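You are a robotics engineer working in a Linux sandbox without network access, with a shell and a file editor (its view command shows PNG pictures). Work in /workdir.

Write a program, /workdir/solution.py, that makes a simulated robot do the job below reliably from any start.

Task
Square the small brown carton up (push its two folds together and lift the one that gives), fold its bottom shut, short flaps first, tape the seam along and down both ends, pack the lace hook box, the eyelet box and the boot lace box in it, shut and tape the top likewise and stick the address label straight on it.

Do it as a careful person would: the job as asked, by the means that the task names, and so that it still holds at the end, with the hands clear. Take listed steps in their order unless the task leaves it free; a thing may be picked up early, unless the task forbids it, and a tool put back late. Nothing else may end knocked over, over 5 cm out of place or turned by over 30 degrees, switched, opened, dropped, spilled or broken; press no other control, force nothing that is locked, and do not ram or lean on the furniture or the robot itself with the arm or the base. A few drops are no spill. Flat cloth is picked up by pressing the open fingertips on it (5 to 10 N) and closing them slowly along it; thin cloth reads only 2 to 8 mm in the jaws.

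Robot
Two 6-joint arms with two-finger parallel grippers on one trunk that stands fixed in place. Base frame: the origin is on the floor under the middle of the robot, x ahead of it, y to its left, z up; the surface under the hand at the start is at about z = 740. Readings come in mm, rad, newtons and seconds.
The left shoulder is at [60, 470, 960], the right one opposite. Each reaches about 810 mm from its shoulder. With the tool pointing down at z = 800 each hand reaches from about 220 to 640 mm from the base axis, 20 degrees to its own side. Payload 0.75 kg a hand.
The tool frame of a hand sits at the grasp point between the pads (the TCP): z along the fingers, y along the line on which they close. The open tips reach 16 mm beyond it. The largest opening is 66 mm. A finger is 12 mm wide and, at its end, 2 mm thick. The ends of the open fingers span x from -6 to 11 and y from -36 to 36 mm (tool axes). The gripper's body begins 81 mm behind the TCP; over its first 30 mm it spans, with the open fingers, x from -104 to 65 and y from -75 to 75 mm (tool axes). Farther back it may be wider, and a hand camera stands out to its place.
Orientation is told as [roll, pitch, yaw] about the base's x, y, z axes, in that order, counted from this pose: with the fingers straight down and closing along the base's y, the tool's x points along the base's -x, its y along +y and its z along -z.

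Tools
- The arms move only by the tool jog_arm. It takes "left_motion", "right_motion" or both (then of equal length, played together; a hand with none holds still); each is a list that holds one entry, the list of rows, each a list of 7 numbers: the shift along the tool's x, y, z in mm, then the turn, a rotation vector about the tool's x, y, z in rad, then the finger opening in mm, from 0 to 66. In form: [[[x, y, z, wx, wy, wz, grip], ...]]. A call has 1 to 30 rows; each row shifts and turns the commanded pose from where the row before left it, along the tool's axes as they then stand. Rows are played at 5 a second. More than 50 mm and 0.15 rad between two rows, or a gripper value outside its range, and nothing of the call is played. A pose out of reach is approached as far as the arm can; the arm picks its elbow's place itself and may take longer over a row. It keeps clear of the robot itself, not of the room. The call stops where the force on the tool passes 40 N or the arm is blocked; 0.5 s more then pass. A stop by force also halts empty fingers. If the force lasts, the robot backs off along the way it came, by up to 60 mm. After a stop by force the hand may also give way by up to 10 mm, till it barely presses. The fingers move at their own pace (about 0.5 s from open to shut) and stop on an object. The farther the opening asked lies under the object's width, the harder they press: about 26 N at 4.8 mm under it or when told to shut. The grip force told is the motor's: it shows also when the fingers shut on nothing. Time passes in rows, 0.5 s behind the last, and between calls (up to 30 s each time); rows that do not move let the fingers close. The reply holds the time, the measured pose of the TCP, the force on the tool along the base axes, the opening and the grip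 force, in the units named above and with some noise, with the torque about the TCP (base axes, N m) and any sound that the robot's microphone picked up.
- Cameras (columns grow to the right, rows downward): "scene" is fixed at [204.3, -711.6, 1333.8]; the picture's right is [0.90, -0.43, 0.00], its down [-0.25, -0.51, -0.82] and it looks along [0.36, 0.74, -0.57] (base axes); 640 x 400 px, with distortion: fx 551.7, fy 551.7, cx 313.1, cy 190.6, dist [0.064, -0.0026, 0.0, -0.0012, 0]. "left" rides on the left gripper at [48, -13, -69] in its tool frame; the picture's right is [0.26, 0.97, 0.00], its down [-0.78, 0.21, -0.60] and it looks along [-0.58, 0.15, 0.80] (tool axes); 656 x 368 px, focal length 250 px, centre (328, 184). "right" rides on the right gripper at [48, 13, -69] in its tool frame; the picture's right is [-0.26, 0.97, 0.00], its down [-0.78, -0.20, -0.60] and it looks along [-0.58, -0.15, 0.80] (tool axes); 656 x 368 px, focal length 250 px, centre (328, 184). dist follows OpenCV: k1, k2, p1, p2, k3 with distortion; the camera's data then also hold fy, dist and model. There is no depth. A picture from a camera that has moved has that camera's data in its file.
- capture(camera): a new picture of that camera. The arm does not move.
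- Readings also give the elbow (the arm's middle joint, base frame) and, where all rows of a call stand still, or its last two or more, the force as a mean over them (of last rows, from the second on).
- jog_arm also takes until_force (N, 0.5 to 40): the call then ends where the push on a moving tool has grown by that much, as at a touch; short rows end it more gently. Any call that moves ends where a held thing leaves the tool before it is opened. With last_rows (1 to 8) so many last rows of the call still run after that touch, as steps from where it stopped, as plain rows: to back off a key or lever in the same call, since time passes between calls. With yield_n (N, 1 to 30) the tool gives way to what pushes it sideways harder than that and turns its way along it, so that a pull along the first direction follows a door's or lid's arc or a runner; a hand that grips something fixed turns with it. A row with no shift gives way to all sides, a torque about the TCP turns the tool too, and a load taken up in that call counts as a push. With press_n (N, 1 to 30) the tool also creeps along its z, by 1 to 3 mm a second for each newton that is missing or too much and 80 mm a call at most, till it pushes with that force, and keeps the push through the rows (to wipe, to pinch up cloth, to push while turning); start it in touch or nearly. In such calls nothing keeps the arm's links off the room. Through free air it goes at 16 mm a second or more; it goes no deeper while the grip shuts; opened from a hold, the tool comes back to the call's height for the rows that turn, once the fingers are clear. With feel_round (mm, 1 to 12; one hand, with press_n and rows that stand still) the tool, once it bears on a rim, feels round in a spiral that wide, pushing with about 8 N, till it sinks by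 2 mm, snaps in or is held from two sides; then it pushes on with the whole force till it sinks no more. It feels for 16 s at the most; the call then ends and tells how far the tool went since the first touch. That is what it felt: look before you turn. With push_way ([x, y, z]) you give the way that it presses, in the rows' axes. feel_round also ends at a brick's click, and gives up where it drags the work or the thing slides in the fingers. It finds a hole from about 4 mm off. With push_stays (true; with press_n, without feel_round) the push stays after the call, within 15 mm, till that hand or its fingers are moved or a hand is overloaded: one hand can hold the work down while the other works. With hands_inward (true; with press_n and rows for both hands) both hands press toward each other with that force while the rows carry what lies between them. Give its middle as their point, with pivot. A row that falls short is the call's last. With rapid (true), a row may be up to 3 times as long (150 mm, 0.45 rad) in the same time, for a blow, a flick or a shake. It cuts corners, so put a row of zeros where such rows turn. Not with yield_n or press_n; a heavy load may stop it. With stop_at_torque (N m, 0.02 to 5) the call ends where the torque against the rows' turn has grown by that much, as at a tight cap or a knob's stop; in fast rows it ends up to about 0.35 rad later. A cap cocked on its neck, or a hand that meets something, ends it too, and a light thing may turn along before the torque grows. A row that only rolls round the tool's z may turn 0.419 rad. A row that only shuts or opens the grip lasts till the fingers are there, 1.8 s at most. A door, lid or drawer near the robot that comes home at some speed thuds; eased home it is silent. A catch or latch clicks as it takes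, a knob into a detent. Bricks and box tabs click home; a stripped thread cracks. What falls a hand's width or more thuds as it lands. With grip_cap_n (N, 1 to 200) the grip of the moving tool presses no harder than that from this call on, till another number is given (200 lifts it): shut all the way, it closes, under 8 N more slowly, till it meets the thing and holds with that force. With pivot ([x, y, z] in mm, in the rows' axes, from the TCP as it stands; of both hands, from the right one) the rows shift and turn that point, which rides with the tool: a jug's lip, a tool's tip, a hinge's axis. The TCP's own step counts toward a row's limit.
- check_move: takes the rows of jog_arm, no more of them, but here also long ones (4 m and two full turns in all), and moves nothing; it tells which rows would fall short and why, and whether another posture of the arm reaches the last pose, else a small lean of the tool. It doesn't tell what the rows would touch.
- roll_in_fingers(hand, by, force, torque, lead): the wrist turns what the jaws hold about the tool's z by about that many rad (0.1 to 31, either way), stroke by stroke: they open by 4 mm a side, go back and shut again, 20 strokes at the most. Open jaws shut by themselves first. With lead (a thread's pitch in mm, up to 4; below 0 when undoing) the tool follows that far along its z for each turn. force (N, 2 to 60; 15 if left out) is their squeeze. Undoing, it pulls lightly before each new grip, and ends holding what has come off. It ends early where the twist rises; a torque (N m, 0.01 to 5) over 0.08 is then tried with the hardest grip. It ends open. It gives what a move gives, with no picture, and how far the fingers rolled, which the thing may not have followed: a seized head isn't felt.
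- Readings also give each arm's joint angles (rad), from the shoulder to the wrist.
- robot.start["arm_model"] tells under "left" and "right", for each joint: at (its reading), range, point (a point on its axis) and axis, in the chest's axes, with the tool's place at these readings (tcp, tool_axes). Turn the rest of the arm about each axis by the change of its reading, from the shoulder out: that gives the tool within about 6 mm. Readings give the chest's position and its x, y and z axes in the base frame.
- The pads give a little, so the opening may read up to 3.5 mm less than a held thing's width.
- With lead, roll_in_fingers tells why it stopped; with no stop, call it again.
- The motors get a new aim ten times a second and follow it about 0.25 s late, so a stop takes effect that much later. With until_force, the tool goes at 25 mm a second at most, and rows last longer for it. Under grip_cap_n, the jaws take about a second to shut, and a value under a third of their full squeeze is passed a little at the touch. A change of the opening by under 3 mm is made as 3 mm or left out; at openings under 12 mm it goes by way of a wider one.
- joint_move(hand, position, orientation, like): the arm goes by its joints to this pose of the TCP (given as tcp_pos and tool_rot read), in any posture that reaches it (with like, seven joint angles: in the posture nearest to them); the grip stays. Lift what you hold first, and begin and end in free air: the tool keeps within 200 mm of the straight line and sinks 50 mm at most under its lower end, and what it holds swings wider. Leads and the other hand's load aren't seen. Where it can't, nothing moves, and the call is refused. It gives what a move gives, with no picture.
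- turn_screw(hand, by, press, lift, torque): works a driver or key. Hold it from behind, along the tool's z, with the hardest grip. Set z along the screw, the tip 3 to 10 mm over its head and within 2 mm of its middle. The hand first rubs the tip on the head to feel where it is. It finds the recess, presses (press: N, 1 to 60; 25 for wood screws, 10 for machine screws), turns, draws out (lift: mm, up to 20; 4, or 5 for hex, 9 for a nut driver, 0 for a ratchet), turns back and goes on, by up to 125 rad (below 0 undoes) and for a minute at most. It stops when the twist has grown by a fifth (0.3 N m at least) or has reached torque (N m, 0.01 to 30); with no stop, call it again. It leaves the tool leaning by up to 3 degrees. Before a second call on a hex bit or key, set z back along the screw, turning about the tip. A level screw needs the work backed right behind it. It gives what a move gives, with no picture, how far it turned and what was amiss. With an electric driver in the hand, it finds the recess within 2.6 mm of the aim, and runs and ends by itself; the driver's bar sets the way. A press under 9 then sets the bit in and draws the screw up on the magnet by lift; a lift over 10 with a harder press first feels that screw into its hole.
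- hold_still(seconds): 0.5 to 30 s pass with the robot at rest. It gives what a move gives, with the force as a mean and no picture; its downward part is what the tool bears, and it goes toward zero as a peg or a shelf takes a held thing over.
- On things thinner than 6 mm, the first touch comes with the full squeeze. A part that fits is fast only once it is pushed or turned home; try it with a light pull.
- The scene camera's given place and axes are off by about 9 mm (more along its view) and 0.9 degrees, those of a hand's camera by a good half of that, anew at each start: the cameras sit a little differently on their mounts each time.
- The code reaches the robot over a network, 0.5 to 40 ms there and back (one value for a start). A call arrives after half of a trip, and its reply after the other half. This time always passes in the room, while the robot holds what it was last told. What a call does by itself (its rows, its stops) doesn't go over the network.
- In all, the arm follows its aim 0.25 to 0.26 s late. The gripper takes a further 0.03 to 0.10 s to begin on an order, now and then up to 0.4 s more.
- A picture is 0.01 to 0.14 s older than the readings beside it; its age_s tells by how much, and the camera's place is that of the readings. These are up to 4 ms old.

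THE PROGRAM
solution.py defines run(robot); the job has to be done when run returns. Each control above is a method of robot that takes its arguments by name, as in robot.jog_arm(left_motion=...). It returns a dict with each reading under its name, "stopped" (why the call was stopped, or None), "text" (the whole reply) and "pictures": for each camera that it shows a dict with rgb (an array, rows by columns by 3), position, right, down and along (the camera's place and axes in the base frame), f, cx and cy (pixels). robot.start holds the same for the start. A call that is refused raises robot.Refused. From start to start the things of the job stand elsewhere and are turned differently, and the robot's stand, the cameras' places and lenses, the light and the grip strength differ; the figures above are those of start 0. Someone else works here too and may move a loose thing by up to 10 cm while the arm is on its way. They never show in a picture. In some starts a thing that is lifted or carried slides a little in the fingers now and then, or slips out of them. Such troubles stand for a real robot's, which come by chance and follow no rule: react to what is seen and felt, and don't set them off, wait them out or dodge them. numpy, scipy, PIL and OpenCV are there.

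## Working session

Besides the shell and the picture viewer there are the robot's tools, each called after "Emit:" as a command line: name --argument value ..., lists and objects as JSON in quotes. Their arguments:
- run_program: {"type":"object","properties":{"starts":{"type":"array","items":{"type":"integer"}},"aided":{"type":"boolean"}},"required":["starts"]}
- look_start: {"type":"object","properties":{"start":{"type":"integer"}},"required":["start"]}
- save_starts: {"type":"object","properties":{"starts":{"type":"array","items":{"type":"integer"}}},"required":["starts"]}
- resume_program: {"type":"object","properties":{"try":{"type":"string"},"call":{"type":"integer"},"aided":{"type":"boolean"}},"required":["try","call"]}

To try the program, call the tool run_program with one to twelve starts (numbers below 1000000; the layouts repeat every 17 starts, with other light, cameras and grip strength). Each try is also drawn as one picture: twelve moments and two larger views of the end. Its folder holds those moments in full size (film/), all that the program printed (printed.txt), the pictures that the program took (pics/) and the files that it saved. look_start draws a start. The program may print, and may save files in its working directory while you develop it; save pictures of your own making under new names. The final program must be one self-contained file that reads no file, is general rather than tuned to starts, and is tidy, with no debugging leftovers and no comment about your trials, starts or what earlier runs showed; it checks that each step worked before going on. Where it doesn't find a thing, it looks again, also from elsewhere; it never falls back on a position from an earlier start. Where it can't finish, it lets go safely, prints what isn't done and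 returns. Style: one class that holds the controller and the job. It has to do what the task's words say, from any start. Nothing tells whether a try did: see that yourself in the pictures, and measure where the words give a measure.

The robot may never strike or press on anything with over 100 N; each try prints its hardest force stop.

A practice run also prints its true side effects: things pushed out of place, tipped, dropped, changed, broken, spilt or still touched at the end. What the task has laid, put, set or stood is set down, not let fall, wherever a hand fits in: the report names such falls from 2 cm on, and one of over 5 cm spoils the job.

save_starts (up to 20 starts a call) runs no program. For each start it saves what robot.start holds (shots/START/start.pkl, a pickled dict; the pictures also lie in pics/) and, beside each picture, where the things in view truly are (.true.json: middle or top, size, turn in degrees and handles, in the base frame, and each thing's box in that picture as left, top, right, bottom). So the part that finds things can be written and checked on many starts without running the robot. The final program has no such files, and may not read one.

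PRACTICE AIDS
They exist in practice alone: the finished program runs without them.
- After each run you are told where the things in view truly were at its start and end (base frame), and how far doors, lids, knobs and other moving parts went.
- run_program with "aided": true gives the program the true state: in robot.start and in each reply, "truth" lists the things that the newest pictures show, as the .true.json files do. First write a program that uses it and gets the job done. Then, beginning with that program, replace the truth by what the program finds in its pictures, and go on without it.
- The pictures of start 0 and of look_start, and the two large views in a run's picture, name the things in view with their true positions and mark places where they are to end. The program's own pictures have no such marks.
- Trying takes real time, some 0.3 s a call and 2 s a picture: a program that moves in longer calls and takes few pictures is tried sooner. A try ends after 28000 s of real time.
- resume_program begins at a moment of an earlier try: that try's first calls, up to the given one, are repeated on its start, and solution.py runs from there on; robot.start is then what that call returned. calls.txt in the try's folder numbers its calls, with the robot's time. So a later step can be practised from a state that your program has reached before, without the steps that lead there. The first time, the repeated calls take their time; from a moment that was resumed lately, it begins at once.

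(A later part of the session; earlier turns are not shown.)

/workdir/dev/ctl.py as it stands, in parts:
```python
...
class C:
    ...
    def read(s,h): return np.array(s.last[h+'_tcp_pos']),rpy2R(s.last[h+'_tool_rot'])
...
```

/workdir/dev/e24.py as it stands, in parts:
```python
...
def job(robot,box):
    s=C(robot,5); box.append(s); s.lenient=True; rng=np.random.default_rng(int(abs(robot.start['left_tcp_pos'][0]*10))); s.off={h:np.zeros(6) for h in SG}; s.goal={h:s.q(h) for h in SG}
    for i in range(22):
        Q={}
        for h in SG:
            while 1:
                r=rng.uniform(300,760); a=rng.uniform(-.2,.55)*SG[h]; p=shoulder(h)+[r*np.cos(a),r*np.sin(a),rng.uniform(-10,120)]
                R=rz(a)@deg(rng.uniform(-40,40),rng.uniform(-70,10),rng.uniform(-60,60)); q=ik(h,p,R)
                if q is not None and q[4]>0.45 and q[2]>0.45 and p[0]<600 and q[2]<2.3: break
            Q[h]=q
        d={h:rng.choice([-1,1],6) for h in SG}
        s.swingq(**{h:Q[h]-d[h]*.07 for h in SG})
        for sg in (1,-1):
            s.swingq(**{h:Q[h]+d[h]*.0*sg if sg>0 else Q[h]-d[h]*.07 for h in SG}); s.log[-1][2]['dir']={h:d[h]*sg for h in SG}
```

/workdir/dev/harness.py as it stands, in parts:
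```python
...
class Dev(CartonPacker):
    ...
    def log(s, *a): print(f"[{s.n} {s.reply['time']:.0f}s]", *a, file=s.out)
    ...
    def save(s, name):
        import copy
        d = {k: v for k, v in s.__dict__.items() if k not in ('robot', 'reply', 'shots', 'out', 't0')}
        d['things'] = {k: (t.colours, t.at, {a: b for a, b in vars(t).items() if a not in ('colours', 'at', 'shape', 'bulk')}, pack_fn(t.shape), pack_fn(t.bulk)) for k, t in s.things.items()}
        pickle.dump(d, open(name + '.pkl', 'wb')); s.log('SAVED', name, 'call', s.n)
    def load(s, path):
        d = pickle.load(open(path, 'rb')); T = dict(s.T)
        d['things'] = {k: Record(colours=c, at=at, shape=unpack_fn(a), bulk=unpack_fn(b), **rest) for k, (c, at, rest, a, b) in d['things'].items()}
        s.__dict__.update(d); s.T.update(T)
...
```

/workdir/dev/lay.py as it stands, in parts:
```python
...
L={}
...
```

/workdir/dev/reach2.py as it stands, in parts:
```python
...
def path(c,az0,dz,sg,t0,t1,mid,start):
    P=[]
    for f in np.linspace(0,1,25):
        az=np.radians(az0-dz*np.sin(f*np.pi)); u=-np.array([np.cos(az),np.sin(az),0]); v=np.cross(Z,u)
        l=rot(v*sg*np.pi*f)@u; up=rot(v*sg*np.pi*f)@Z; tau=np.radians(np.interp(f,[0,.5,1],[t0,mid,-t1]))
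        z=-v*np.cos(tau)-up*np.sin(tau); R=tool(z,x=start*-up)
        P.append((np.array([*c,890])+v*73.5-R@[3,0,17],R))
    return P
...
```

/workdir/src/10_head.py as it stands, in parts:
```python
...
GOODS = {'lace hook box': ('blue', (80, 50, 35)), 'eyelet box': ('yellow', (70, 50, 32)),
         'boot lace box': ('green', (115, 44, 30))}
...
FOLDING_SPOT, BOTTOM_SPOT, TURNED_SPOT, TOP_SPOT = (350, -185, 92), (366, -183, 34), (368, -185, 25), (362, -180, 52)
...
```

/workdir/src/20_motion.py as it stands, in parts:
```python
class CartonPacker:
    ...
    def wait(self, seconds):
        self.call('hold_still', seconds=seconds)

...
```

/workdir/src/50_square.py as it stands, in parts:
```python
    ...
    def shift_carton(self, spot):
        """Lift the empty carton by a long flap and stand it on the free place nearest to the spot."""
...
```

```bash
cd /workdir; cat src/70_pack.py; cat dev/t6.py; cat dev/mock.py; cat dev/harness.py; cat dev/b.sh
```

```text
    # -------------------------------------------------------------------------------------------------- packing

    def grasp_of(self, name, heading, dip, beyond, depth):
        """The tool's pose in a box's own axes, for a grasp across its width and this far beyond its middle."""
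        return level(heading) * beyond + Z * (GOODS[name][1][2] - depth), pointing(heading, dip)

    def picking_way(self, name, *grasp):
        pose = absolute(self.place_of(name), self.grasp_of(name, *grasp))
        return [shifted(pose, 85 * Z), shifted(pose, 25 * Z), pose]

    def pick(self, hand, name, grasps):
        """Lift one of the goods with the best of these grasps."""
        _, over, grasp = self.reach_for(hand, name, partial(self.picking_way, name), grasps, 66)
        self.move(**{hand: over})
        self.settle(hand)
        self.move(8, **{hand: grasp})
        self.settle(hand)
        if not -6 < self.fingers(hand, 0) - GOODS[name][1][1] < 3:
            raise RuntimeError(f'the fingers missed the {name}')
        self.take_up(hand, name, relative(self.place_of(name), grasp))
        self.nudge(hand, 70 * Z, 15)

    def packing_grasps(self, name):
        return [(heading, *STOWAGE[name].grasp, -4) for heading in (0, 180)]

    def within_reach(self, name, enough):
        options = ((None, self.picking_way(name, *grasp)) for grasp in self.packing_grasps(name))
        return self.choose('right', options, (name, *SIDE), 66, enough).room >= enough

    def pass_on(self, name):
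        """With the left hand, put one of the goods down where the right hand can take it."""
        thing, grasps = self.things[name], [(heading, dip, 0, 2) for dip in (70, 55) for heading in (0, 180)]
        here, spots = thing.at, product(range(260, 540, 20), range(-60, 120, 20), (0, -30, 30))
        for x, y, yaw in sorted(spots, key=lambda spot: abs(spot[1] + 20) + abs(spot[2]) / 2 + abs(spot[0] - 300) / 8):
            thing.at = np.array([x, y, yaw, TABLE], float)
            if self.leeway(name, thing.shape(thing.at)) > 22 and self.within_reach(name, 12):
                fit = [grasp for grasp in grasps
                       if self.choose('left', [(None, self.picking_way(name, *grasp))], (name, *SIDE), 66).room > 10]
                if fit:
                    break
        else:
            thing.at = here
            raise RuntimeError(f'there is no place to pass the {name} on')
        there, thing.at = self.place_of(name), here
        self.pick('left', name, fit)
        rest = absolute(there, self.arm['left'].grasp)
        self.prepare('left', [(None, [shifted(rest, 70 * Z), shifted(rest, 20 * Z)])])
        self.move(left=shifted(rest, 10 * Z))
        self.settle('left')
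        self.move(4, left=shifted(rest, -Z))
        self.put_down('left').at = np.array([x, y, yaw, TABLE], float)
        self.fingers('left', 66)
        self.nudge('left', 90 * Z)
        self.park('left')

    def pack(self, name):
        """Set one of the goods in the carton; it leans outward on the way, so that the hand clears the flaps."""
        carton, stow, (_, width, height) = self.things['carton'], STOWAGE[name], GOODS[name][1]
        self.inspect('carton', 'right', dip=65)
        if not self.within_reach(name, 6):
            self.pass_on(name)
        self.pick('right', name, self.packing_grasps(name))
        grasp = self.arm['right'].grasp
        ahead = bearing(grasp[1][:, 2])

        def pose(side, share, z, lean=0):
            axes = turn(lean * level(carton.at[2] + 90)) @ yawed(carton.at[2] + 90 * side - ahead)
            middle = np.r_[self.by_carton(stow.along * share, stow.across * side * (share + 1) / 2)[:2], z + height / 2]
            return absolute((middle - axes[:, 2] * height / 2, axes), grasp)

        def way(side):
            floor = carton.rim - stow.depth
            return [pose(side, 0.3, carton.rim + FLAP + 25), pose(side, 0.3, carton.rim + 25),
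                    pose(side, 1, max(floor + 14, carton.rim - 35), stow.lean), pose(side, 1, floor + 3, stow.lean)]

        over, mouth, inside, rest = way(self.prepare('right', ((side, way(side)) for side in (1, -1)), ['carton', 'table']))
        self.settle('right')
        self.move(15, right=mouth)
        self.move(10, right=inside)
        self.settle('right')
        self.move(5, right=rest)
        thing = self.put_down('right')
        thing.at = np.r_[self.by_carton(stow.along, stow.across)[:2], carton.at[2] + 90, carton.rim - stow.depth]
        self.fingers('right', width + 10)
        for station in (inside, mouth, over):
            self.move(12, right=station)
        if not self.recognise(name, [self.peek('right', self.by_carton(0, 0, -60), carton.at[2], 85, 300)], thing.at):
            raise RuntimeError(f'the {name} is not in the carton')
        del self.things[name]

    # ------------------------------------------------------------------------------------------------ labelling

    @staticmethod
    def label_grasp(heading, dip, roll):
        """The tool's pose in the label's axes: aslant on the end that overhangs the feeder, jaws above each other."""
        return tip_at(np.array([11 - LABEL[0] / 2, -22 * np.sign(heading), 0]), pointing(heading, dip, roll))

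    def label_way(self, *grasp):
        place, pose = self.place_of('label'), self.label_grasp(*grasp)
        back = -40 * level(grasp[0])
        return [absolute(place, shifted(pose, off)) for off in (back + 60 * Z, back, 0, [-15, 0, 15], [-50, 0, 60])]

    def on_top(self, end, pose, along=0, up=0):
        """A pose that is told in the axes of a label in the middle of the carton's top, pointing to this end."""
        axes = yawed(self.things['carton'].at[2] + end)
        return absolute((self.by_carton(0, 0, CARD + up) + axes @ [along, -6, 0], axes), pose)

    def dabbing(self, end, along, across, up, heading, dip):
        return self.on_top(end, tip_at(np.array([along, across, up]), pointing(heading, dip), FINGERTIP + 5 * X))

    def stick_label(self):
        """Draw the label off its feeder, lay it on the top, and have the other hand press it before letting go."""
        plans = []
        for hand, end in (('left', 180), ('right', 0)):
            for grasp in LABEL_GRASPS:
                laying = [self.on_top(end, self.label_grasp(*grasp), *at) for at in ((16, 110), (0, 9))]
                room = min(self.choose(hand, [(None, self.label_way(*grasp))], ('label', *SIDE), 30).room,
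                           self.choose(hand, [(None, laying)], ('carton', *SIDE), 10).room)
                plans.append((min(room, 12), -len(plans), hand, end, grasp))
        _, _, hand, end, grasp = max(plans)
        helper, held = other(hand), self.label_grasp(*grasp)
        _, before, at, loose, clear = self.reach_for(hand, 'label', self.label_way, [grasp], 30)
        self.move(**{hand: before})
        self.settle(hand)
        self.move(8, **{hand: at})
        self.settle(hand)
        self.fingers(hand, 0)
        self.move(5, **{hand: loose})
        self.move(8, **{hand: clear})
        self.nudge(hand, 90 * Z, 15)
        hanging = (dots([brick((-50, -38, -80), (57, 38, 0))]) - held[0]) @ held[1]
        self.arm[hand].spheres = np.c_[hanging, np.full(len(hanging), 3)]
        self.prepare(hand, [(None, [self.on_top(end, held, 16, 115)])])
        self.arm[hand].spheres = np.zeros((0, 4))
        self.settle(hand)
        for along, up in ((16, 75), (16, 60), (8, 40), (2, 20), (0, 9)):
            self.move(5, **{hand: self.on_top(end, held, along, up)})
        options = (((-90, dip), [self.dabbing(end, *at, -90, dip) for at in ((12, 16, 60), (12, 16, 0))])
                   for dip in ((60, 50) if helper == 'right' else (40, 35)))
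        stance = self.prepare(helper, options, ['carton'], 56)
        self.dab(helper, end, 12, 16, stance)
        self.fingers(hand, 10)
        self.nudge(hand, -42 * unit(self.aim(hand)[1][:, 2] * [1, 1, 0]), 3)
        self.withdraw(hand)
        self.park(hand)
        for along, across in product((-20, 0, 20), (-16, 6, 28)):
            self.move(6, **{helper: self.dabbing(end, along, across, 14, *stance)})
            self.dab(helper, end, along, across, stance)
        self.nudge(helper, 15 * Z, 5)
        self.withdraw(helper)

    def dab(self, hand, end, along, across, stance):
        self.move(8, **{hand: self.dabbing(end, along, across, 3, *stance)})
        self.move(4, 3, **{hand: (*self.dabbing(end, along, across, 0, *stance), -14 * Z)})
exec(open('/workdir/dev/mock.py').read())
for i in map(int,sys.argv[1:]) if sys.argv[1:] else range(17):
    s=Mock(i); t=time.time(); c=s.things['carton']; a0=c.at.copy()
    try:
        s.square_up(); s.rooms.append(f'drag{(c.at-a0)[:2].round()}')
        s.stand_up(); s.start_short_flaps(); s.shift_carton(BOTTOM_SPOT); s.rooms.append(f"B{(s.things['carton'].at[:2]-BOTTOM_SPOT[:2]).round()}"); s.shut_and_tape(); s.turn_over(); s.shift_carton(TOP_SPOT)
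        for n in GOODS: s.pack(n)
        s.shut_and_tape(); s.stick_label(); r='ok'
    except Exception as e:
        r=str(e)+' @'+'>'.join(f.name for f in traceback.extract_tb(e.__traceback__)[1:4]) if isinstance(e,RuntimeError) else traceback.format_exc()[-700:]
    print(i,r,*s.rooms,f"{s.reply['time']:.0f}s cpu{time.time()-t:.0f}",flush=True)
# kinematic stand-in for the robot: follows rows exactly, pictures are not real
import pickle,sys,os,numpy as np,glob
os.makedirs('/workdir/tmp/mock',exist_ok=True); os.chdir('/workdir/tmp/mock')
src=''.join(open(f).read() for f in sorted(glob.glob('/workdir/src/[1-8]*.py'))+['/workdir/dev/harness.py']); open('/workdir/tmp/src.py','w').write(src)
exec(compile(src,'/workdir/tmp/src.py','exec'),globals())
sys.path.insert(0,'/workdir/dev'); from lay import L
GUN={0:(494,-461,18),1:(461,-486,11),2:(503,-582,-22),3:(447,-604,14),4:(402,-541,23),5:(472,-548,-10),6:(474,-525,-26),7:(470,-480,0),8:(476,-513,5),9:(497,-546,-19),10:(470,-530,0),11:(470,-500,0),12:(498,-529,0),13:(453,-481,3),14:(441,-512,3),15:(470,-547,-18),16:(452,-581,-11)}
FEED={5:(486,167,-101),7:(540,200,-90),16:(540,200,-90)}
class Robot:
    class Refused(Exception): pass
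    def __init__(r,i): r.start=pickle.load(open(f'/workdir/shots/{i}/start.pkl','rb')); r.t=0
class Mock(Dev):
    def __init__(s,i):
        super().__init__(Robot(i)); T=L[i]; s.out=open(f'log{i}.txt','w',buffering=1); s.nominal['scene']=(s.robot.start['pictures']['scene']['position'],None); s.rooms=[]
        c=T['small brown carton']; s.add('carton',lying_carton,(*c['centre'][:2],c['yaw'],2),('card',))
        for n,(col,size) in GOODS.items(): s.add(n,resting([block(size)]),(*T[n]['centre'][:2],wrap(T[n]['yaw']+90,180),749),(col,))
        b=T['goods board']['centre'][:2] if 'goods board' in T else T['eyelet box']['centre'][:2]
        s.add('board',resting([block(BOARD)]),(*b,s.things['eyelet box'].at[2],TABLE),('card',))
        f=(*T['label feeder']['centre'][:2],T['label feeder']['yaw']) if 'label feeder' in T else FEED[i]; y=f[2]+90
        s.add('label',resting([block(LABEL)]),(*(np.r_[f[:2],0]-25*level(y))[:2],y,815),('white',),bulk=resting([block(LABEL), block(FEEDER, 25) - Z * FEEDER[2]]))
        s.add('tape gun',resting(GUN_BODY[:2]),(*GUN[i],769),('red',),bulk=resting(GUN_BODY))
        for h in SIDE: s.park(h)
    def call(s,control,**k):
        s.n+=1; r=dict(s.reply); r['time']+=0.5+0.2*max([len(v[0]) for a,v in k.items() if a.endswith('motion')]+[0])+k.get('seconds',0)
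        for h,a in s.arm.items():
            p,R=forward(h,a.goal); r[h+'_tcp_pos']=p; r[h+'_tool_rot']=Rotation.from_matrix(R@DOWN).as_euler('xyz'); r[h+'_joint angles']=np.insert(a.goal,2,0); r[h+'_width']=a.grip
        s.heard='rip snap'; s.reply=r; return r
    def snap(s,c): return None
    def measure(s,views,thing,guess): return np.array(guess,float),1
    def share(s,*a): return 1
    def fingers(s,h,o):
        super().fingers(h,o); f=sys._getframe(1)
        return o or {'carry_by_flap':3,'fetch_gun':21,'pick':GOODS.get(f.f_locals.get('name'),(0,(0,0)))[1][1]}.get(f.f_code.co_name,0)
    def prepare(s,hand,options,ignore=(),opening=None,enough=12):
        f=sys._getframe(1); f=f.f_back if f.f_code.co_name=='reach_for' else f
        seen=[]; b=s.choose(hand,((seen.append(o) or o) for o in options),ignore,opening,enough)
        if b.room<6: s.rooms.append(f"{f.f_code.co_name}:{hand[0]}{b.room:.0f}({why(s,hand,next((p for c,p in seen if c is getattr(b,'choice',0)),seen[0][1]),ignore,opening)})")
        if b.room==-np.inf: raise RuntimeError('unreachable '+f.f_code.co_name+hand)
        s.travel(hand,b.start,opening); return b.choice
    def play(s,**poses):
        try: super().play(**poses)
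        except RuntimeError:
            for h,w in poses.items():
                P=inverse(h,w,np.sign(s.arm[h].goal[4])); s.log(h,np.degrees(s.arm[h].goal),'\n',np.degrees(P).round()[::max(1,len(P)//6)],np.degrees(P[-1]),w[-1][0],np.linalg.norm(w[-1][0]-200*w[-1][1][:,2]-shoulder(h)))
            raise


# ======================================================================== dev harness
import pickle, time, traceback, marshal, types, glob, os, json
np.set_printoptions(precision=1, suppress=True, linewidth=220)
class Spy:
    def __init__(y, robot, s): y.r = robot; y.s = s
    def __getattr__(y, k): return getattr(y.r, k)
    def capture(y, camera):
        y.got = r = y.r.capture(camera=camera); y.s.n += 1; y.s.take(r); return r
class Dev(CartonPacker):
    def __init__(s, robot):
        s.n = 0; s.T = {}; s.shots = []; s.out = open('log.txt', 'w', buffering=1); s.t0 = time.time()
        super().__init__(Spy(robot, s)); s.take(robot.start)
    def log(s, *a): print(f"[{s.n} {s.reply['time']:.0f}s]", *a, file=s.out)
    def take(s, r):
        s.fresh = {t['name'].replace('small brown carton ', ''): t for t in r.get('truth', [])}; s.T.update(s.fresh)
    def call(s, control, **k):
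        s.n += 1
        r = super().call(control, **k); s.take(r)
        ex = [x for x in r['text'].split('\n') if not x.startswith(('left_', 'right_', 'chest', 'time', 'right joints', 'left joints', 'stops so far', 'Stops so far'))]
        if ex and control != 'capture': s.log('  !!', control, [x[:200] for x in ex], np.array(r['left_force']), np.array(r['right_force']))
        return r
    def snap(s, camera):
        v = super().snap(camera); r = s.reply; v.index = len(s.shots)
        s.shots.append(dict(n=s.n, cam=camera, reply={k: x for k, x in r.items() if k not in ('pictures', 'truth')}, T=dict(s.T), fresh=list(s.fresh),
            nominal=s.nominal, pic={k: x for k, x in s.robot.got['pictures'][camera].items() if k != 'rgb'}, mount=dict(s.mount), off={h: s.arm[h].offset for h in SIDE},
            things={k: t.at.copy() for k, t in s.things.items()}, stage=getattr(s, 'stage', '')))
        return v
    def name_of(s, thing): return next((k for k, t in s.things.items() if t is thing), str(thing.colours))
    def measure(s, views, thing, guess):
        at, sup = super().measure(views, thing, guess)
        s.log('  measure', s.name_of(thing), [v.index for v in views], 'from', np.array(guess), 'to', at, f'sup {sup:.2f} sh {s.share(views, thing.colours, thing.shape(at)):.2f}', s.true_of(thing)); return at, sup
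    def true_of(s, thing):
        k = {'card': 'small brown carton', 'blue': 'lace hook box', 'yellow': 'eyelet box', 'green': 'boot lace box', 'white': 'address label', 'red': 'red tape gun'}[thing.colours[0]]
        if s.name_of(thing) == 'board': k = 'goods board'
        t = s.T.get(k)
        if not t: return ''
        if k == 'small brown carton' and 'left wall' in s.T:
            W = s.T['left wall']['now']; fl = {k.replace(' flap', '').replace(' bottom', 'B').replace(' top', 'T'): round(v['now']) for k, v in s.T.items() if 'flap' in k and abs(v['now']) > 2}
            c = np.array(t['centre'], float)
            if c[2] > 770:
                sg = 1 if c[2] > 830 else -1; u = level(t['yaw']); v = np.cross(Z, u) * sg; c = c + v * 1.75 + blend(u, v, W) * 70
            return f"TRUE {c} {t['yaw']} tilt {t['tilt']} W {W} {fl}"
        return f"TRUE {t['centre']} {t['yaw']} tilt {t['tilt']}"
    def calibrate(s, views):
        sup = super().calibrate(views); s.log('calibrate', f'{sup:.2f}', s.things['carton'].at, s.true_of(s.things['carton']), {h: np.degrees(a.offset) for h, a in s.arm.items()}, s.mount); return sup
    def choose(s, hand, options, *a, **k):
        t = time.time(); b = super().choose(hand, options, *a, **k)
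        if b.room < 5 or getattr(b, 'choice', 0) is not None: s.log('  choose', hand, getattr(b, 'choice', None), f'room {b.room:.0f}', np.degrees(getattr(b, 'start', 0)).round(), f'{time.time() - t:.1f}s')
        return b
    def err(s, h, tag=''):
        s.log('  ', tag, h, 'at', s.pose(h)[0], 'miss', s.miss(h), 'F', np.array(s.reply[h + '_force']), 'w', s.width(h))
    def save(s, name):
        import copy
        d = {k: v for k, v in s.__dict__.items() if k not in ('robot', 'reply', 'shots', 'out', 't0')}
        d['things'] = {k: (t.colours, t.at, {a: b for a, b in vars(t).items() if a not in ('colours', 'at', 'shape', 'bulk')}, pack_fn(t.shape), pack_fn(t.bulk)) for k, t in s.things.items()}
        pickle.dump(d, open(name + '.pkl', 'wb')); s.log('SAVED', name, 'call', s.n)
    def load(s, path):
        d = pickle.load(open(path, 'rb')); T = dict(s.T)
        d['things'] = {k: Record(colours=c, at=at, shape=unpack_fn(a), bulk=unpack_fn(b), **rest) for k, (c, at, rest, a, b) in d['things'].items()}
        s.__dict__.update(d); s.T.update(T)
    def dump(s): pickle.dump(s.shots, open('shots.pkl', 'wb'))
def pack_fn(f):
    if f is None: return None
    return f.__closure__[0].cell_contents if f.__closure__ else f.__name__
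def unpack_fn(x): return None if x is None else globals()[x] if isinstance(x, str) else resting(x)
def run(robot):
    s = Dev(robot)
    try: job(s)
    except Exception: s.log('EXC', traceback.format_exc()[-1500:]); print('EXC', traceback.format_exc()[-120:])
    finally: s.log('END real', round(time.time() - s.t0)); s.dump()
def why(s,hand,poses,ignore=(),opening=None):
    way=poses[:1]+[p for a,b in zip(poses,poses[1:]) for p in between(a,b)]; ob=s.obstacles(ignore); out=[]
    names=['table','base','mast','leaflet','wall']['table' in ignore:]+[n for n,t in s.things.items() if n not in ignore for _ in (t.bulk or t.shape)(t.at)]
    for bend in (1,-1):
        q=inverse(hand,way,bend)
        if not np.isfinite(q).all(): return 'far@%d/%d'%(np.isnan(q).any(1).argmax(),len(q))
        P,r=s.spheres(hand,q,s.arm[hand].grip if opening is None else opening); T={}
        for k,n in enumerate(names):
            g=gaps(P[:,2:],[b[k:k+1] for b in ob.boxes])-r[2:]; T[f'{n}#{k}/s{g.min(0).argmin()+2}']=g.min(1)
        for h,(p,pr) in ob.arms.items():
            if h!=hand: T['arm']=(np.linalg.norm(P[:,:,None]-p[:,None],axis=3)-r[:,None]-pr).min((1,2))
        d=np.linalg.norm(P[:,10:,None]-P[:,None,:7],axis=3)-r[10:,None]-r[:7]; T[f'self/s{d.min((0,2)).argmin()+10}']=d.min((1,2))
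        m=np.minimum(q-JOINT_LOW,JOINT_HIGH-q); T[f'joint{m.min(0).argmin()}']=300*m.min(1)-8; st=np.linalg.norm(P[:,9]-shoulder(hand),axis=1); T['near']=st-125; T['far']=2*(602-st); T['straight']=200*np.abs(q[:,4])-25
        k=min(T,key=lambda k:T[k].min()); out.append((T[k].min(),f'{k}@{T[k].argmin()}/{len(q)}'))
    return max(out)[1]
#!/bin/bash
# build a dev solution: src + harness + job file
cd /workdir; cat src/[1-8]*.py dev/harness.py "$@" > solution.py; python3 -c "import ast;ast.parse(open('solution.py').read())"
```

```bash
cd /workdir; mkdir -p tmp/ck; cat > dev/j3.py <<'E'
STOP = os.environ.get('X', None) or open('/workdir/tmp/stop').read().strip()
def steps(s):
    return [('survey', s.survey), ('square', s.square_up), ('stand', s.stand_up), ('short', s.start_short_flaps), ('shift1', lambda: s.shift_carton(BOTTOM_SPOT)),
        ('crease1', s.crease_short_flaps), ('tape1', s.shut_and_tape), ('turn', s.turn_over), ('shift2', lambda: s.shift_carton(TOP_SPOT))] + [
        ('pack%d' % i, partial(s.pack, n)) for i, n in enumerate(GOODS)] + [('crease2', s.crease_short_flaps), ('tape2', s.shut_and_tape), ('label', s.stick_label)]
def key(r): return '%.1f_%.0f_%.0f' % (r['time'], r['left_tcp_pos'][0] * 10, r['right_tcp_pos'][1] * 10)
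def job(s):
    S = steps(s); names = [n for n, _ in S]; first = 0
    if s.robot.start['time'] > 1:
        f = min(glob.glob('/workdir/tmp/ck/*.pkl'), key=lambda f: np.abs(np.array(os.path.basename(f).split('_')[:3], float) - np.array(key(s.robot.start).split('_'), float)) @ [1, 1, 1] - os.path.getmtime(f) * 1e-7)
        s.load(f); first = names.index(f[:-4].split('_')[-1]) + 1; s.log('LOADED', f)
    for name, fn in S[first:]:
        s.stage = name; s.log('=====', name); fn(); s.wait(0.5); s.save('/workdir/tmp/ck/' + key(s.reply) + '_' + name)
        if name == STOP: break
E
echo none > tmp/stop; dev/b.sh dev/j3.py; cat dev/ls.sh dev/off.py dev/ed.py dev/sheet.py; cat dev/lay.py | head -20; python3 - <<'E'
import sys; sys.path.insert(0,'/workdir/dev')
from lay import L
for i in range(17):
    T=L[i]; print(i,*[f"{k.split()[-2][:4]}{k.split()[-1][:3]}:{[round(x) for x in v['centre'][:2]]}{v['yaw']:.0f}" for k,v in T.items() if k in('small brown carton','goods board','label feeder')])
E
```

```text
#!/bin/bash
# last N pictures matching PATTERN of the newest run
cd /workdir; rm -f tmp/v.png; d=$(ls -dt runs/*|head -1); p=$1; n=$2; shift; shift; python3 dev/sheet.py $(ls $d/pics/*.png | grep -E "$p" | tail -$n) "$@"
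import pickle,glob,time,sys,numpy as np,cv2
np.set_printoptions(precision=1,suppress=True,linewidth=220)
src=''.join(open(f).read() for f in sorted(glob.glob('/workdir/src/[1-8]*.py')))
exec(compile(src,'SRC','exec'),globals())
class Replay:
    class Refused(Exception): pass
    def __init__(s,start): s.start=start
    def capture(s,camera): return s.next
def replay(s,reply):
    s.robot.next=reply; return s.snap(next(iter(reply['pictures'])))
def overlay(s,view,rgb,parts,colours=None,reach=3):
    im=rgb.copy(); o=s.outlines(view,s.lens(view),parts); m=s.silhouette(view,o)
    if colours: 
        e=s.evidence(view,colours); im=(im*0.7+np.stack([np.clip(e,0,1),0*e,np.clip(-e,0,1)],2)*60).astype(np.uint8)
    im[(m-cv2.erode(m,np.ones((3,3),np.uint8)))>0]=(255,255,0); return im
def sheet(ims,c=3,out='/workdir/tmp/v.png',k=1):
    h=max(i.shape[0] for i in ims); w=max(i.shape[1] for i in ims); W=np.zeros((h*((len(ims)+c-1)//c),w*c,3),np.uint8)
    for j,i in enumerate(ims): W[j//c*h:j//c*h+i.shape[0],j%c*w:j%c*w+i.shape[1]]=i
    cv2.imwrite(out,cv2.resize(W[...,::-1],None,fx=k,fy=k,interpolation=cv2.INTER_AREA))
def load_run(d):
    """views of a dev run, with the calibration that held at its end"""
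    S=pickle.load(open(d+'/shots.pkl','rb')); F=sorted(glob.glob(d+'/pics/*.png'),key=lambda f:int(f.split('/')[-1].split('_')[0]))[-len(S):]
    s=CartonPacker(Replay(S[0]['reply'])); s.nominal=S[-1]['nominal']; s.mount=S[-1]['mount']; V=[]
    for h in SIDE: s.arm[h].offset=S[-1]['off'][h]
    for x,f in zip(S,F):
        assert x['cam'] in f.split('/')[-1],(x['cam'],f)
        rgb=cv2.imread(f)[...,::-1].copy(); s.reply=x['reply']; v=replay(s,{'pictures':{x['cam']:{**x['pic'],'rgb':rgb}}}); v.rgb=rgb; v.T=x['T']; v.shot=x; V.append(v)
    return s,V
def classes(v):
    pal={'mat':(60,140,90),'card':(190,140,80),'white':(230,230,230),'red':(255,0,0),'amber':(255,150,0),'yellow':(255,255,0),'green':(0,255,0),'blue':(0,0,255),'cloth':(255,0,255)}
    k=np.argmin([np.min([np.linalg.norm(v.chroma-np.float32(c),axis=2) for c in cs],0) for cs in COLOURS.values()],0)
    return (np.array([pal.get(n,(0,255,255)) for n in COLOURS])[k]*np.clip((v.bright-32)/22,0,1)[...,None]).astype(np.uint8)
def sub(p,a,b):
    p='/workdir/'+p; s=open(p).read(); assert a in s,(p,a); open(p,'w').write(s.replace(a,b))
def cut(p,a,b,new):
    p='/workdir/'+p; s=open(p).read(); i=s.index(a); j=s.index(b,i) if b else len(s); open(p,'w').write(s[:i]+new+s[j:])
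import sys,glob
from PIL import Image, ImageDraw
def sheet(files,out,cols=3,scale=1.0,crop=None):
    ims=[Image.open(f).convert('RGB') for f in files]
    if crop: ims=[im.crop(crop) for im in ims]
    ims=[im.resize((int(im.width*scale),int(im.height*scale)),Image.LANCZOS) for im in ims]
    w=max(i.width for i in ims);h=max(i.height for i in ims)
    rows=(len(ims)+cols-1)//cols
    W=Image.new('RGB',(w*min(cols,len(ims)),h*rows))
    for j,(im,f) in enumerate(zip(ims,files)):
        d=ImageDraw.Draw(im); t=f.split('/')[-1]; d.rectangle([0,0,7*len(t),12],fill=(0,0,0)); d.text((2,0),t,fill=(255,255,0))
        W.paste(im,((j%cols)*w,(j//cols)*h))
    W.save(out)
if __name__=='__main__':
    import argparse
    a=argparse.ArgumentParser(); a.add_argument('files',nargs='+'); a.add_argument('-c',type=int,default=3); a.add_argument('-s',type=float,default=1.0); a.add_argument('-o',default='/workdir/tmp/v.png'); a.add_argument('--crop',type=int,nargs=4)
    a=a.parse_args(); sheet(a.files,a.o,a.c,a.s,a.crop)
import json,glob,pickle
L={}
for i in range(17):
    T={}
    for f in glob.glob(f'/workdir/shots/{i}/pics/*.true.json')+glob.glob(f'/workdir/shots/{i}/*.true.json'):
        d=json.load(open(f))
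        for t in (d if isinstance(d,list) else d.get('things',[])): T[t['name'].replace('small brown carton ','')]=t
    L[i]=T
if __name__=='__main__':
    for i,T in L.items():
        print(i,' | '.join(f"{k[:5]} {T[k]['centre'][0]:.0f},{T[k]['centre'][1]:.0f},{T[k]['yaw']:.0f}" if k in T else k[:5]+' -' for k in ('small brown carton','goods board','lace hook box','eyelet box','boot lace box','label feeder','red tape gun')))
    print({k for T in L.values() for k in T})
0 browcar:[475, -49]-81 labefee:[539, 206]-82 goodboa:[344, 239]86
1 browcar:[367, -154]-81 goodboa:[346, 185]-95 labefee:[531, 174]-81
2 browcar:[422, -148]-95 goodboa:[365, 217]98 labefee:[541, 87]-82
3 browcar:[440, -278]-76 goodboa:[324, 207]88 labefee:[558, 33]-90
4 browcar:[396, -182]-97 goodboa:[307, 98]83 labefee:[489, 104]-105
5 browcar:[405, -157]-93
6 browcar:[361, -193]-65 goodboa:[386, 282]-85 labefee:[560, 169]-88
7 browcar:[440, -61]-93 goodboa:[327, 233]-87
8 browcar:[395, -104]-88 goodboa:[327, 245]-94 labefee:[502, 159]-108
9 browcar:[448, -231]-125 goodboa:[327, 222]91 labefee:[545, 160]-110
10 browcar:[380, -164]-114 goodboa:[328, 112]-91 labefee:[490, 201]-79
11 browcar:[418, -100]-90 labefee:[548, 220]-90 goodboa:[374, 202]87
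12 browcar:[468, -200]-90 goodboa:[393, 135]-90 labefee:[598, 120]-90
13 browcar:[395, -118]-76 goodboa:[344, 166]-89 labefee:[498, 232]-94
14 browcar:[426, -173]-108 goodboa:[328, 106]91 labefee:[548, 162]-82
15 browcar:[452, -219]-62 goodboa:[385, 229]-87 labefee:[558, 77]-79
16 browcar:[407, -247]-100 goodboa:[385, 16]-77
```

Emit:
run_program --starts '[5]' --aided true

```text
start 5: the program ran to its end; ended at 316 s after 137 calls; force stops 0; side effects: none; picture: runs/065_start5/film.png
truly, at the start (base frame, mm): small brown carton middle [405.0, -157.0, 742.0], turned -93.0 degrees; lace hook box middle [316.0, 203.0, 766.0], turned -86.0 degrees; small brown carton inside top [361.0, -155.0, 813.0], turned -93.0 degrees; eyelet box middle [321.0, 117.0, 765.0], turned -86.0 degrees; boot lace box middle [327.0, 33.0, 764.0], turned -86.0 degrees; address label middle [461.0, 171.0, 815.0], turned -101.0 degrees; small brown carton back wall middle [398.0, -297.0, 751.0], turned to 178.0 degrees (shut 90.0, open 0.0); small brown carton left wall middle [407.0, -127.0, 748.0], turned to 2.0 degrees (shut 90.0, open 0.0); small brown carton left bottom flap middle [325.0, -122.0, 748.0], turned to 0.0 degrees (shut 90.0, open 0.0); small brown carton front bottom flap middle [319.0, -152.0, 742.0], turned to 0.0 degrees (shut 90.0, open 0.0); small brown carton back bottom flap middle [312.0, -292.0, 751.0], turned to 0.0 degrees (shut 90.0, open 0.0); small brown carton right wall middle [396.0, -327.0, 744.0], turned to 2.0 degrees (shut 90.0, open 0.0); small brown carton right bottom flap middle [314.0, -322.0, 744.0], turned to -0.0 degrees (shut 90.0, open 0.0); small brown carton left top flap middle [489.0, -131.0, 748.0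], turned to 0.0 degrees (shut 90.0, open 0.0); small brown carton front top flap middle [492.0, -162.0, 742.0], turned to 0.0 degrees (shut 90.0, open 0.0); small brown carton back top flap middle [484.0, -301.0, 751.0], turned to 0.0 degrees (shut 90.0, open 0.0)
truly, at the end (base frame, mm): small brown carton middle [407.0, -131.0, 742.0], turned -94.0 degrees; lace hook box middle [316.0, 203.0, 766.0], turned -86.0 degrees; eyelet box middle [321.0, 117.0, 765.0], turned -86.0 degrees; boot lace box middle [327.0, 33.0, 764.0], turned -86.0 degrees; address label middle [461.0, 171.0, 815.0], turned -101.0 degrees; small brown carton back bottom flap middle [310.0, -264.0, 751.0], turned to 0.0 degrees (shut 90.0, open 0.0); small brown carton right bottom flap middle [311.0, -294.0, 744.0], turned to -0.0 degrees (shut 90.0, open 0.0); small brown carton back wall middle [396.0, -271.0, 751.0], turned to 178.0 degrees (shut 90.0, open 0.0); small brown carton right wall middle [394.0, -301.0, 744.0], turned to 2.0 degrees (shut 90.0, open 0.0); small brown carton front bottom flap middle [321.0, -125.0, 742.0], turned to 0.1 degrees (shut 90.0, open 0.0); small brown carton back top flap middle [482.0, -277.0, 751.0], turned to 0.0 degrees (shut 90.0, open 0.0); small brown carton right top flap middle [476.0, -307.0, 744.0], turned to -0.0 degrees (shut 90.0, open 0.0); small brown carton left bottom flap middle [327.0, -95.0, 748.0], turned to 0.0 degrees (shut 90.0, open 0.0); small brown carton left wall middle [409.0, -101.0, 748.0], turned to 2.0 degrees (shut 90.0, open 0.0); small brown carton front top flap middle [493.0, -138.0, 742.0], turned to 0.0 degrees (shut 90.0, open 0.0); small brown carton left top flap middle [491.0, -108.0, 748.0], turned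 to 0.0 degrees (shut 90.0, open 0.0)
truly, parts that move: small brown carton back wall turns from 90 (shut) to 0 (open) degrees: 178 at the start, 178 to 178 on the way, 178 at the end; small brown carton left wall turns from 90 (shut) to 0 (open) degrees: 2 at the start, 2 to 2 on the way, 2 at the end; small brown carton left bottom flap turns from 90 (shut) to 0 (open) degrees: 0 at the start, 0 to 0 on the way, 0 at the end; small brown carton front bottom flap turns from 90 (shut) to 0 (open) degrees: 0 at the start, 0 to 0.1 on the way, 0.1 at the end; small brown carton back bottom flap turns from 90 (shut) to 0 (open) degrees: 0 at the start, 0 to 0 on the way, 0 at the end; small brown carton right wall turns from 90 (shut) to 0 (open) degrees: 2 at the start, 2 to 2 on the way, 2 at the end; small brown carton right bottom flap turns from 90 (shut) to 0 (open) degrees: -0 at the start, -0 to -0 on the way, -0 at the end; small brown carton left top flap turns from 90 (shut) to 0 (open) degrees: 0 at the start, 0 to 0 on the way, 0 at the end
EXC  1115, in carry_by_flap
    raise RuntimeError('the fingers missed the flap')
RuntimeError: the fingers missed the flap
```

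```bash
cd /workdir; cut -c1-260 runs/065_start5/log.txt | head -90
```

```text
[0 0s] ===== survey
[8 8s]   measure carton [3] from [ 390. -165.  -90.    2.] to [ 391.6 -164.3  -92.4    2. ] sup 0.90 sh 0.98 TRUE [ 405. -157.  742.] -93.0 tilt 0 W 2.0 {}
[84 208s]   measure carton [3] from [ 391.6 -164.3  -92.4    2. ] to [ 391.7 -164.2  -92.4    2. ] sup 0.89 sh 0.98 TRUE [ 405. -157.  742.] -93.0 tilt 0 W 2.0 {}
[84 208s]   measure carton [26] from [ 391.6 -164.3  -92.4    2. ] to [ 391.7 -164.3  -92.4    2. ] sup 0.90 sh 0.98 TRUE [ 405. -157.  742.] -93.0 tilt 0 W 2.0 {}
[84 208s] calibrate 0.94 [ 401.  -153.9  -93.3    2. ] TRUE [ 405. -157.  742.] -93.0 tilt 0 W 2.0 {} {'left': array([ 1.1,  0.5, -0.3, -3.8,  1. , -3. ]), 'right': array([-0.8,  0. ,  0. ,  2.9,  0.9, -1.1])} {'scene': array([ 3.3,  4.8, -5.1,  0.7, -0. , -0.
[92 224s]   measure lace hook box [27, 28, 26] from [310. 205.   0. 749.] to [311.1 207.4   3.4 749. ] sup 0.96 sh 0.94 TRUE [316.0, 203.0, 766.0] -86.0 tilt 0
[92 224s]   measure eyelet box [27, 28, 26] from [315. 120.   0. 749.] to [319.6 117.6   3.1 749. ] sup 0.86 sh 0.80 TRUE [321.0, 117.0, 765.0] -86.0 tilt 0
[92 224s]   measure boot lace box [27, 28, 26] from [320.  40.   0. 749.] to [324.5  41.3   3.8 749. ] sup 0.57 sh 0.78 TRUE [327.0, 33.0, 764.0] -86.0 tilt 0
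[92 224s]   measure board [27, 28, 26] from [319.6 117.6   3.1 740. ] to [318.9 120.3   3.7 740. ] sup 0.65 sh 0.48 TRUE [321.0, 119.0, 744.0] -86.0 tilt 0
[92 224s]   measure label [27, 28, 26] from [460. 175. -10. 815.] to [456.9 174.7 -10.6 815. ] sup 0.99 sh 0.93 TRUE [461.0, 171.0, 815.0] -101.0 tilt 0
[92 224s]   measure tape gun [29, 30, 26] from [ 470. -545.  -10.  769.] to [ 472.4 -543.3   -9.7  769. ] sup 0.81 sh 0.96 TRUE [472.0, -548.0, 769.0] -10.0 tilt 0
[93 226s] SAVED /workdir/tmp/ck/226.2_4235_-5340_survey call 93
[93 226s] ===== square
[93 226s]   choose right (90,) room 48 [ -2.   9. 124.  33.  51. -21.] 0.0s
[93 226s]   choose left (0, 46, 90) room 8 [  43.   39.   84. -124.  -40.    1.] 0.0s
[93 226s]   choose right (0, 22, 0.3) room 16 [ 88.  13. 122. -73.  75.  43.] 0.0s
[93 226s]   choose right (90,) room 48 [ -2.   9. 124.  33.  51. -21.] 0.0s
[93 226s]   choose left (0, 46, 90) room 8 [  43.   39.   84. -124.  -40.    1.] 0.0s
[93 226s]   choose right (0, 22, 0.3) room 16 [ 88.  13. 122. -73.  75.  43.] 0.0s
[93 226s]   choose right (90,) room 48 [ -2.   9. 124.  33.  51. -21.] 0.0s
[93 226s]   choose left (0, 46, 90) room 8 [  43.   39.   84. -124.  -40.    1.] 0.0s
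[93 226s]   choose right (0, 22, 0.3) room 16 [ 88.  13. 122. -73.  75.  43.] 0.0s
[93 226s]   choose left (0, 54, -90) room 15 [45. 41. 77. 39. 44. 18.] 0.0s
[95 229s]   measure carton [31] from [ 401.  -153.9  -93.3    2. ] to [ 401.6 -153.4  -92.7    1.8] sup 0.98 sh 1.00 TRUE [ 405. -157.  742.] -93.0 tilt 0 W 2.0 {}
[95 229s]   choose right (90,) room 49 [ -2.  10. 123.  33.  51. -21.] 0.0s
[98 231s]   measure carton [32, 33] from [ 401.6 -153.4  -92.7    1.8] to [ 401.2 -154.8  -92.7    1.3] sup 0.84 sh 0.99 TRUE [ 405. -157.  742.] -93.0 tilt 0 W 2.0 {}
[128 304s]   measure carton [34, 35] from [ 401.4 -151.9  -92.7   90. ] to [ 397.1 -267.3  -92.9  180.4] sup 0.91 sh 0.98 TRUE [ 407. -131.  742.] -94.0 tilt 0 W 2.0 {}
[129 305s] SAVED /workdir/tmp/ck/305.0_3753_-4762_square call 129
[129 305s] ===== stand
[129 305s]   choose right (0, 22, 0.3, array([ 350., -185.,   92.,   90.,    0.,    0.,    0.,    0.])) room 25 [ 88.  -4. 146. -76.  73.  50.] 0.0s
[131 310s]   measure carton [36] from [ 397.1 -267.3  -92.9  180.4] to [ 396.7 -271.5  -90.4  178.2] sup 0.97 sh 1.00 TRUE [ 407. -131.  742.] -94.0 tilt 0 W 2.0 {}
[137 316s] EXC Traceback (most recent call last):
  File "solution.py", line 1647, in run
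    try: job(s)
         ~~~^^^
  File "solution.py", line 1677, in job
    s.stage = name; s.log('=====', name); fn(); s.wait(0.5); s.save('/workdir/tmp/ck/' + key(s.reply) + '_' + name)
                                          ~~^^
  File "solution.py", line 1126, in stand_up
    self.carry_by_flap(way[2:])
    ~~~~~~~~~~~~~~~~~~^^^^^^^^^
  File "solution.py", line 1115, in carry_by_flap
    raise RuntimeError('the fingers missed the flap')
RuntimeError: the fingers missed the flap

[137 316s] END real 205
```

```bash
cd /workdir; sed -n '93,130p' runs/065_start5/calls.txt | cut -c1-200; ls runs/065_start5/film; cat dev/sq.py
```

```text
93 226.2 s hold_still
94 228.8 s jog_arm
95 228.8 s capture
96 231.1 s jog_arm
97 231.1 s capture
98 231.1 s capture
99 232.7 s jog_arm
100 233.5 s jog_arm
101 234.2 s jog_arm
102 234.9 s jog_arm
103 236.2 s jog_arm
104 237.3 s jog_arm
105 238.7 s jog_arm
106 239.8 s jog_arm
107 240.5 s jog_arm
108 241.2 s jog_arm
109 242.0 s jog_arm
110 243.3 s jog_arm
111 244.6 s jog_arm
112 246.8 s jog_arm
113 249.1 s jog_arm
114 250.0 s jog_arm
115 253.1 s jog_arm
116 254.3 s jog_arm
117 255.0 s jog_arm
118 256.7 s jog_arm
119 259.8 s jog_arm
120 290.3 s hold_still
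121 293.2 s jog_arm
122 294.2 s jog_arm
123 295.9 s jog_arm
124 299.0 s jog_arm
125 301.1 s jog_arm
126 301.1 s capture
127 303.7 s jog_arm
128 303.7 s capture
129 305.0 s hold_still
130 309.7 s jog_arm
00_0s.png
01_8s.png
02_29s.png
03_49s.png
04_73s.png
05_99s.png
06_122s.png
07_151s.png
08_188s.png
09_220s.png
10_260s.png
11_316s.png
class Flat:
    def __init__(f,s):
        c=s.T['small brown carton']; a=np.radians(c['yaw']); f.u=np.array([np.cos(a),np.sin(a),0]); f.v=np.cross(Z,f.u); f.o=np.array([*c['centre'][:2],740.])
    def P(f,uu,z,vv=0): return f.o+f.u*uu+f.v*vv+Z*z
    def L(f,uu,z,t=np.radians(44)): R=tool(f.u*np.sin(t)-Z*np.cos(t),x=-f.v); return f.P(uu,z)-R@[0,2.5,16],R
    def R(f,uu,z,t=np.radians(25),W=40): R=tool(-f.u*np.sin(t)-Z*np.cos(t),x=-f.v); return f.P(uu,z)-R@[0,-W/2,16],R
```

View /workdir/runs/065_start5/film.png

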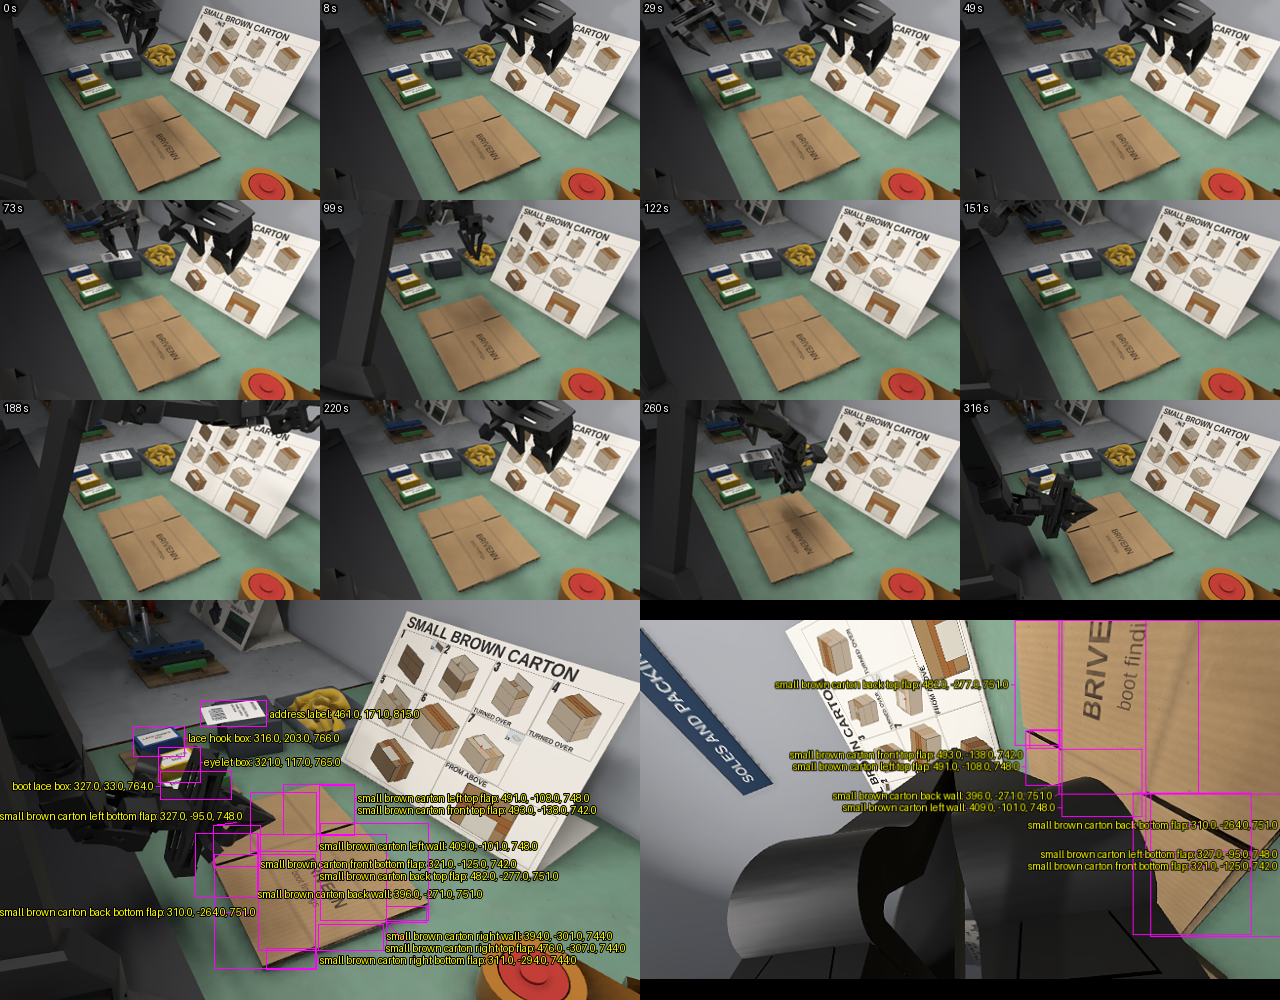

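```bash
cd /workdir; grep -l "Flat(" dev/e*.py; cat dev/e6.py dev/e7.py dev/e8.py| cut -c1-220 | head -90
```

```text
dev/e5.py
dev/e7.py
dev/e8.py
dev/e9.py
def job(robot,box):
    s=C(robot,5); box.append(s)
    c=s.T['small brown carton']; a=np.radians(c['yaw']); u=np.array([np.cos(a),np.sin(a),0]); v=np.cross(Z,u); o=np.array([*c['centre'][:2],740.])
    def P(uu,z,vv=0): return o+u*uu+v*vv+Z*z
    s.swing(right=(P(240,150,-50),deg(0,0,0)),left=(P(-100,150,-50),deg(-20,0,0)))
    for h,uu,sg in (('right',240,1),('left',-100,-1)):
        for zt,y,d in ((v*0.55-Z,u,(sg*4,18,-135)),(-u*sg*.7-Z,v*sg,(sg*25,18,-50))):
            R=tool(zt,y=y)
            if R[2,0]>0: R=R@rz(np.pi)
            try:
                s.swing(**{h:(P(uu+d[0],d[1]+60,d[2]),R)}); s.move(**{h:(P(uu+d[0],d[1]+6,d[2]),R)}); s.cap(h); s.move(**{h:(P(uu+d[0],d[1]+80,d[2]),R)})
            except RuntimeError as e: print(e)
def job(robot,box):
    s=C(robot,state='/workdir/runs/023_start5/a.pkl'); box.append(s)
    f=Flat(s); u,v=f.u,f.v; S=f.P(0,112)
    def both(S,th,tau,d):
        Rb=rot(-u*th); l=-Rb@v
        return dict(left=squeeze('left',S,-u,l,tau,d),right=squeeze('right',S,u,-l,tau,d))
    t0=np.radians(30)
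    T=both(S+Z*90,0,t0,130)
    s.swing(**T,grip=dict(left=50,right=50)); s.move(**both(S,0,t0,115)); s.settle('left','right'); s.err('left'); s.err('right')
    s.move(**both(S,0,t0,94),step=7); s.err('left'); s.err('right'); s.cap('scene'); s.angles()
    P={'left':[],'right':[]}
    for i in range(1,4):
        for h,p in both(S+Z*8*i,0,t0,94).items(): P[h].append(p)
    s.play(P); s.err('left'); s.err('right'); s.cap('scene'); s.angles()
    for a,b in ((0,45),(45,90)):
        P={'left':[],'right':[]}
        for th in np.radians(np.linspace(a,b,10)[1:]):
            Sn=f.P(0,120*np.sin(th)+112*np.cos(th)+24,25*th/1.57)
            for h,p in both(Sn,th,t0*(1-th/1.571),94).items(): P[h].append(p)
        s.play(P); s.err('left'); s.err('right'); s.cap('scene'); s.angles()
    Sn=f.P(0,121,25); s.move(**both(Sn,np.pi/2,0,94),step=6); s.err('left'); s.err('right'); s.cap('scene'); s.angles()
    s.move(**both(Sn,np.pi/2,0,125),step=8); s.move(**both(Sn+Z*130,np.pi/2,0,160)); s.cap('scene'); s.angles(); show(s); s.save('a')
def job(robot,box):
    s=C(robot,state='/workdir/runs/023_start5/a.pkl'); box.append(s)
    f=Flat(s); u,v=f.u,f.v
    def tip(p,el): 
        R=tool(v*np.cos(np.radians(el))-Z*np.sin(np.radians(el)),y=-u); return p-R@[2.5,0,16],R
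    H=f.P(20,145,-51)
    def at(a,r=50): a=np.radians(a); return H-v*r*np.cos(a)-Z*r*np.sin(a)
    def look(t): s.cap('scene'); print(t,s.last['time'],np.array(s.last['right_force'])); s.angles()
    def arc(a,b,e0,e1,r=50):
        n=int(abs(b-a)/6)+2; s.play({'right':[tip(at(x,r),e) for x,e in zip(np.linspace(a,b,n),np.linspace(e0,e1,n))]})
    s.swing(right=tip(at(-60,110),45),grip=dict(right=0)); s.move(right=tip(at(-25),45)); arc(-25,80,45,20); look('in90')
    arc(80,20,20,30); look('rel'); arc(20,80,30,20); s.call('hold_still',seconds=30); look('held'); arc(80,20,20,30); look('rel'); s.call('hold_still',seconds=20); look('later')
    arc(20,130,30,12); look('in140'); s.call('hold_still',seconds=30); arc(130,50,12,25); look('rel'); s.save('a')
```

```bash
cd /workdir; cat dev/e5.py | cut -c1-260; grep -n "" runs/020_start5/printed.txt | cut -c1-220 | head -50
```

```text
def job(robot,box):
    s=C(robot,state='/workdir/runs/022_start5/b.pkl'); box.append(s)
    f=Flat(s)
    def arc(a,b,du,dz,r=141):
        s.play({'right':[f.R(100+du+r*np.cos(t),3.5+dz+r*np.sin(t)) for t in np.radians(np.linspace(a,b,int(abs(b-a)/4)+2))]}); s.cap('right'); s.angles()
    arc(82,130,-9,-6); [s.call('hold_still',seconds=30) for _ in range(4)]; arc(130,120,-9,-4)
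    for th in (110,100,90,80): arc(th+10,th,-9,2+(120-th)*0.3)
    s.move(right=f.R(100-6+70,170)); s.cap('scene'); s.angles(); 
1: n22 t19.9 l at [ 410.5 -109.6  754.8] e [7.5 3.1 3.6] [-0.1 -0.1  0.2] dq [-13  -1 -10  -6  12   2] F [-8.4 17.7 11.8] w 0.0
2:10.5 n26 t25.4 r at [ 401.9 -454.6  771.6] e [ 1.8 -9.  -1.8] [-0.4  0.1 -0.9] dq [-21   8  -9 -13  -1   6] F [  9.6 -13.1  -6.3] w 41.3
3: n29 t28.0 r at [ 401.  -447.6  806.1] e [  0.6 -14.9  -1.9] [-1.  -0.1 -1. ] dq [-34   3  -3 -24  -5   0] F [  5.4 -17.3  -3.2] w 41.9
4:    W 16.3 {} [406.0, -225.0, 742.0] -91.0 0
5:SAVED a call 30
```

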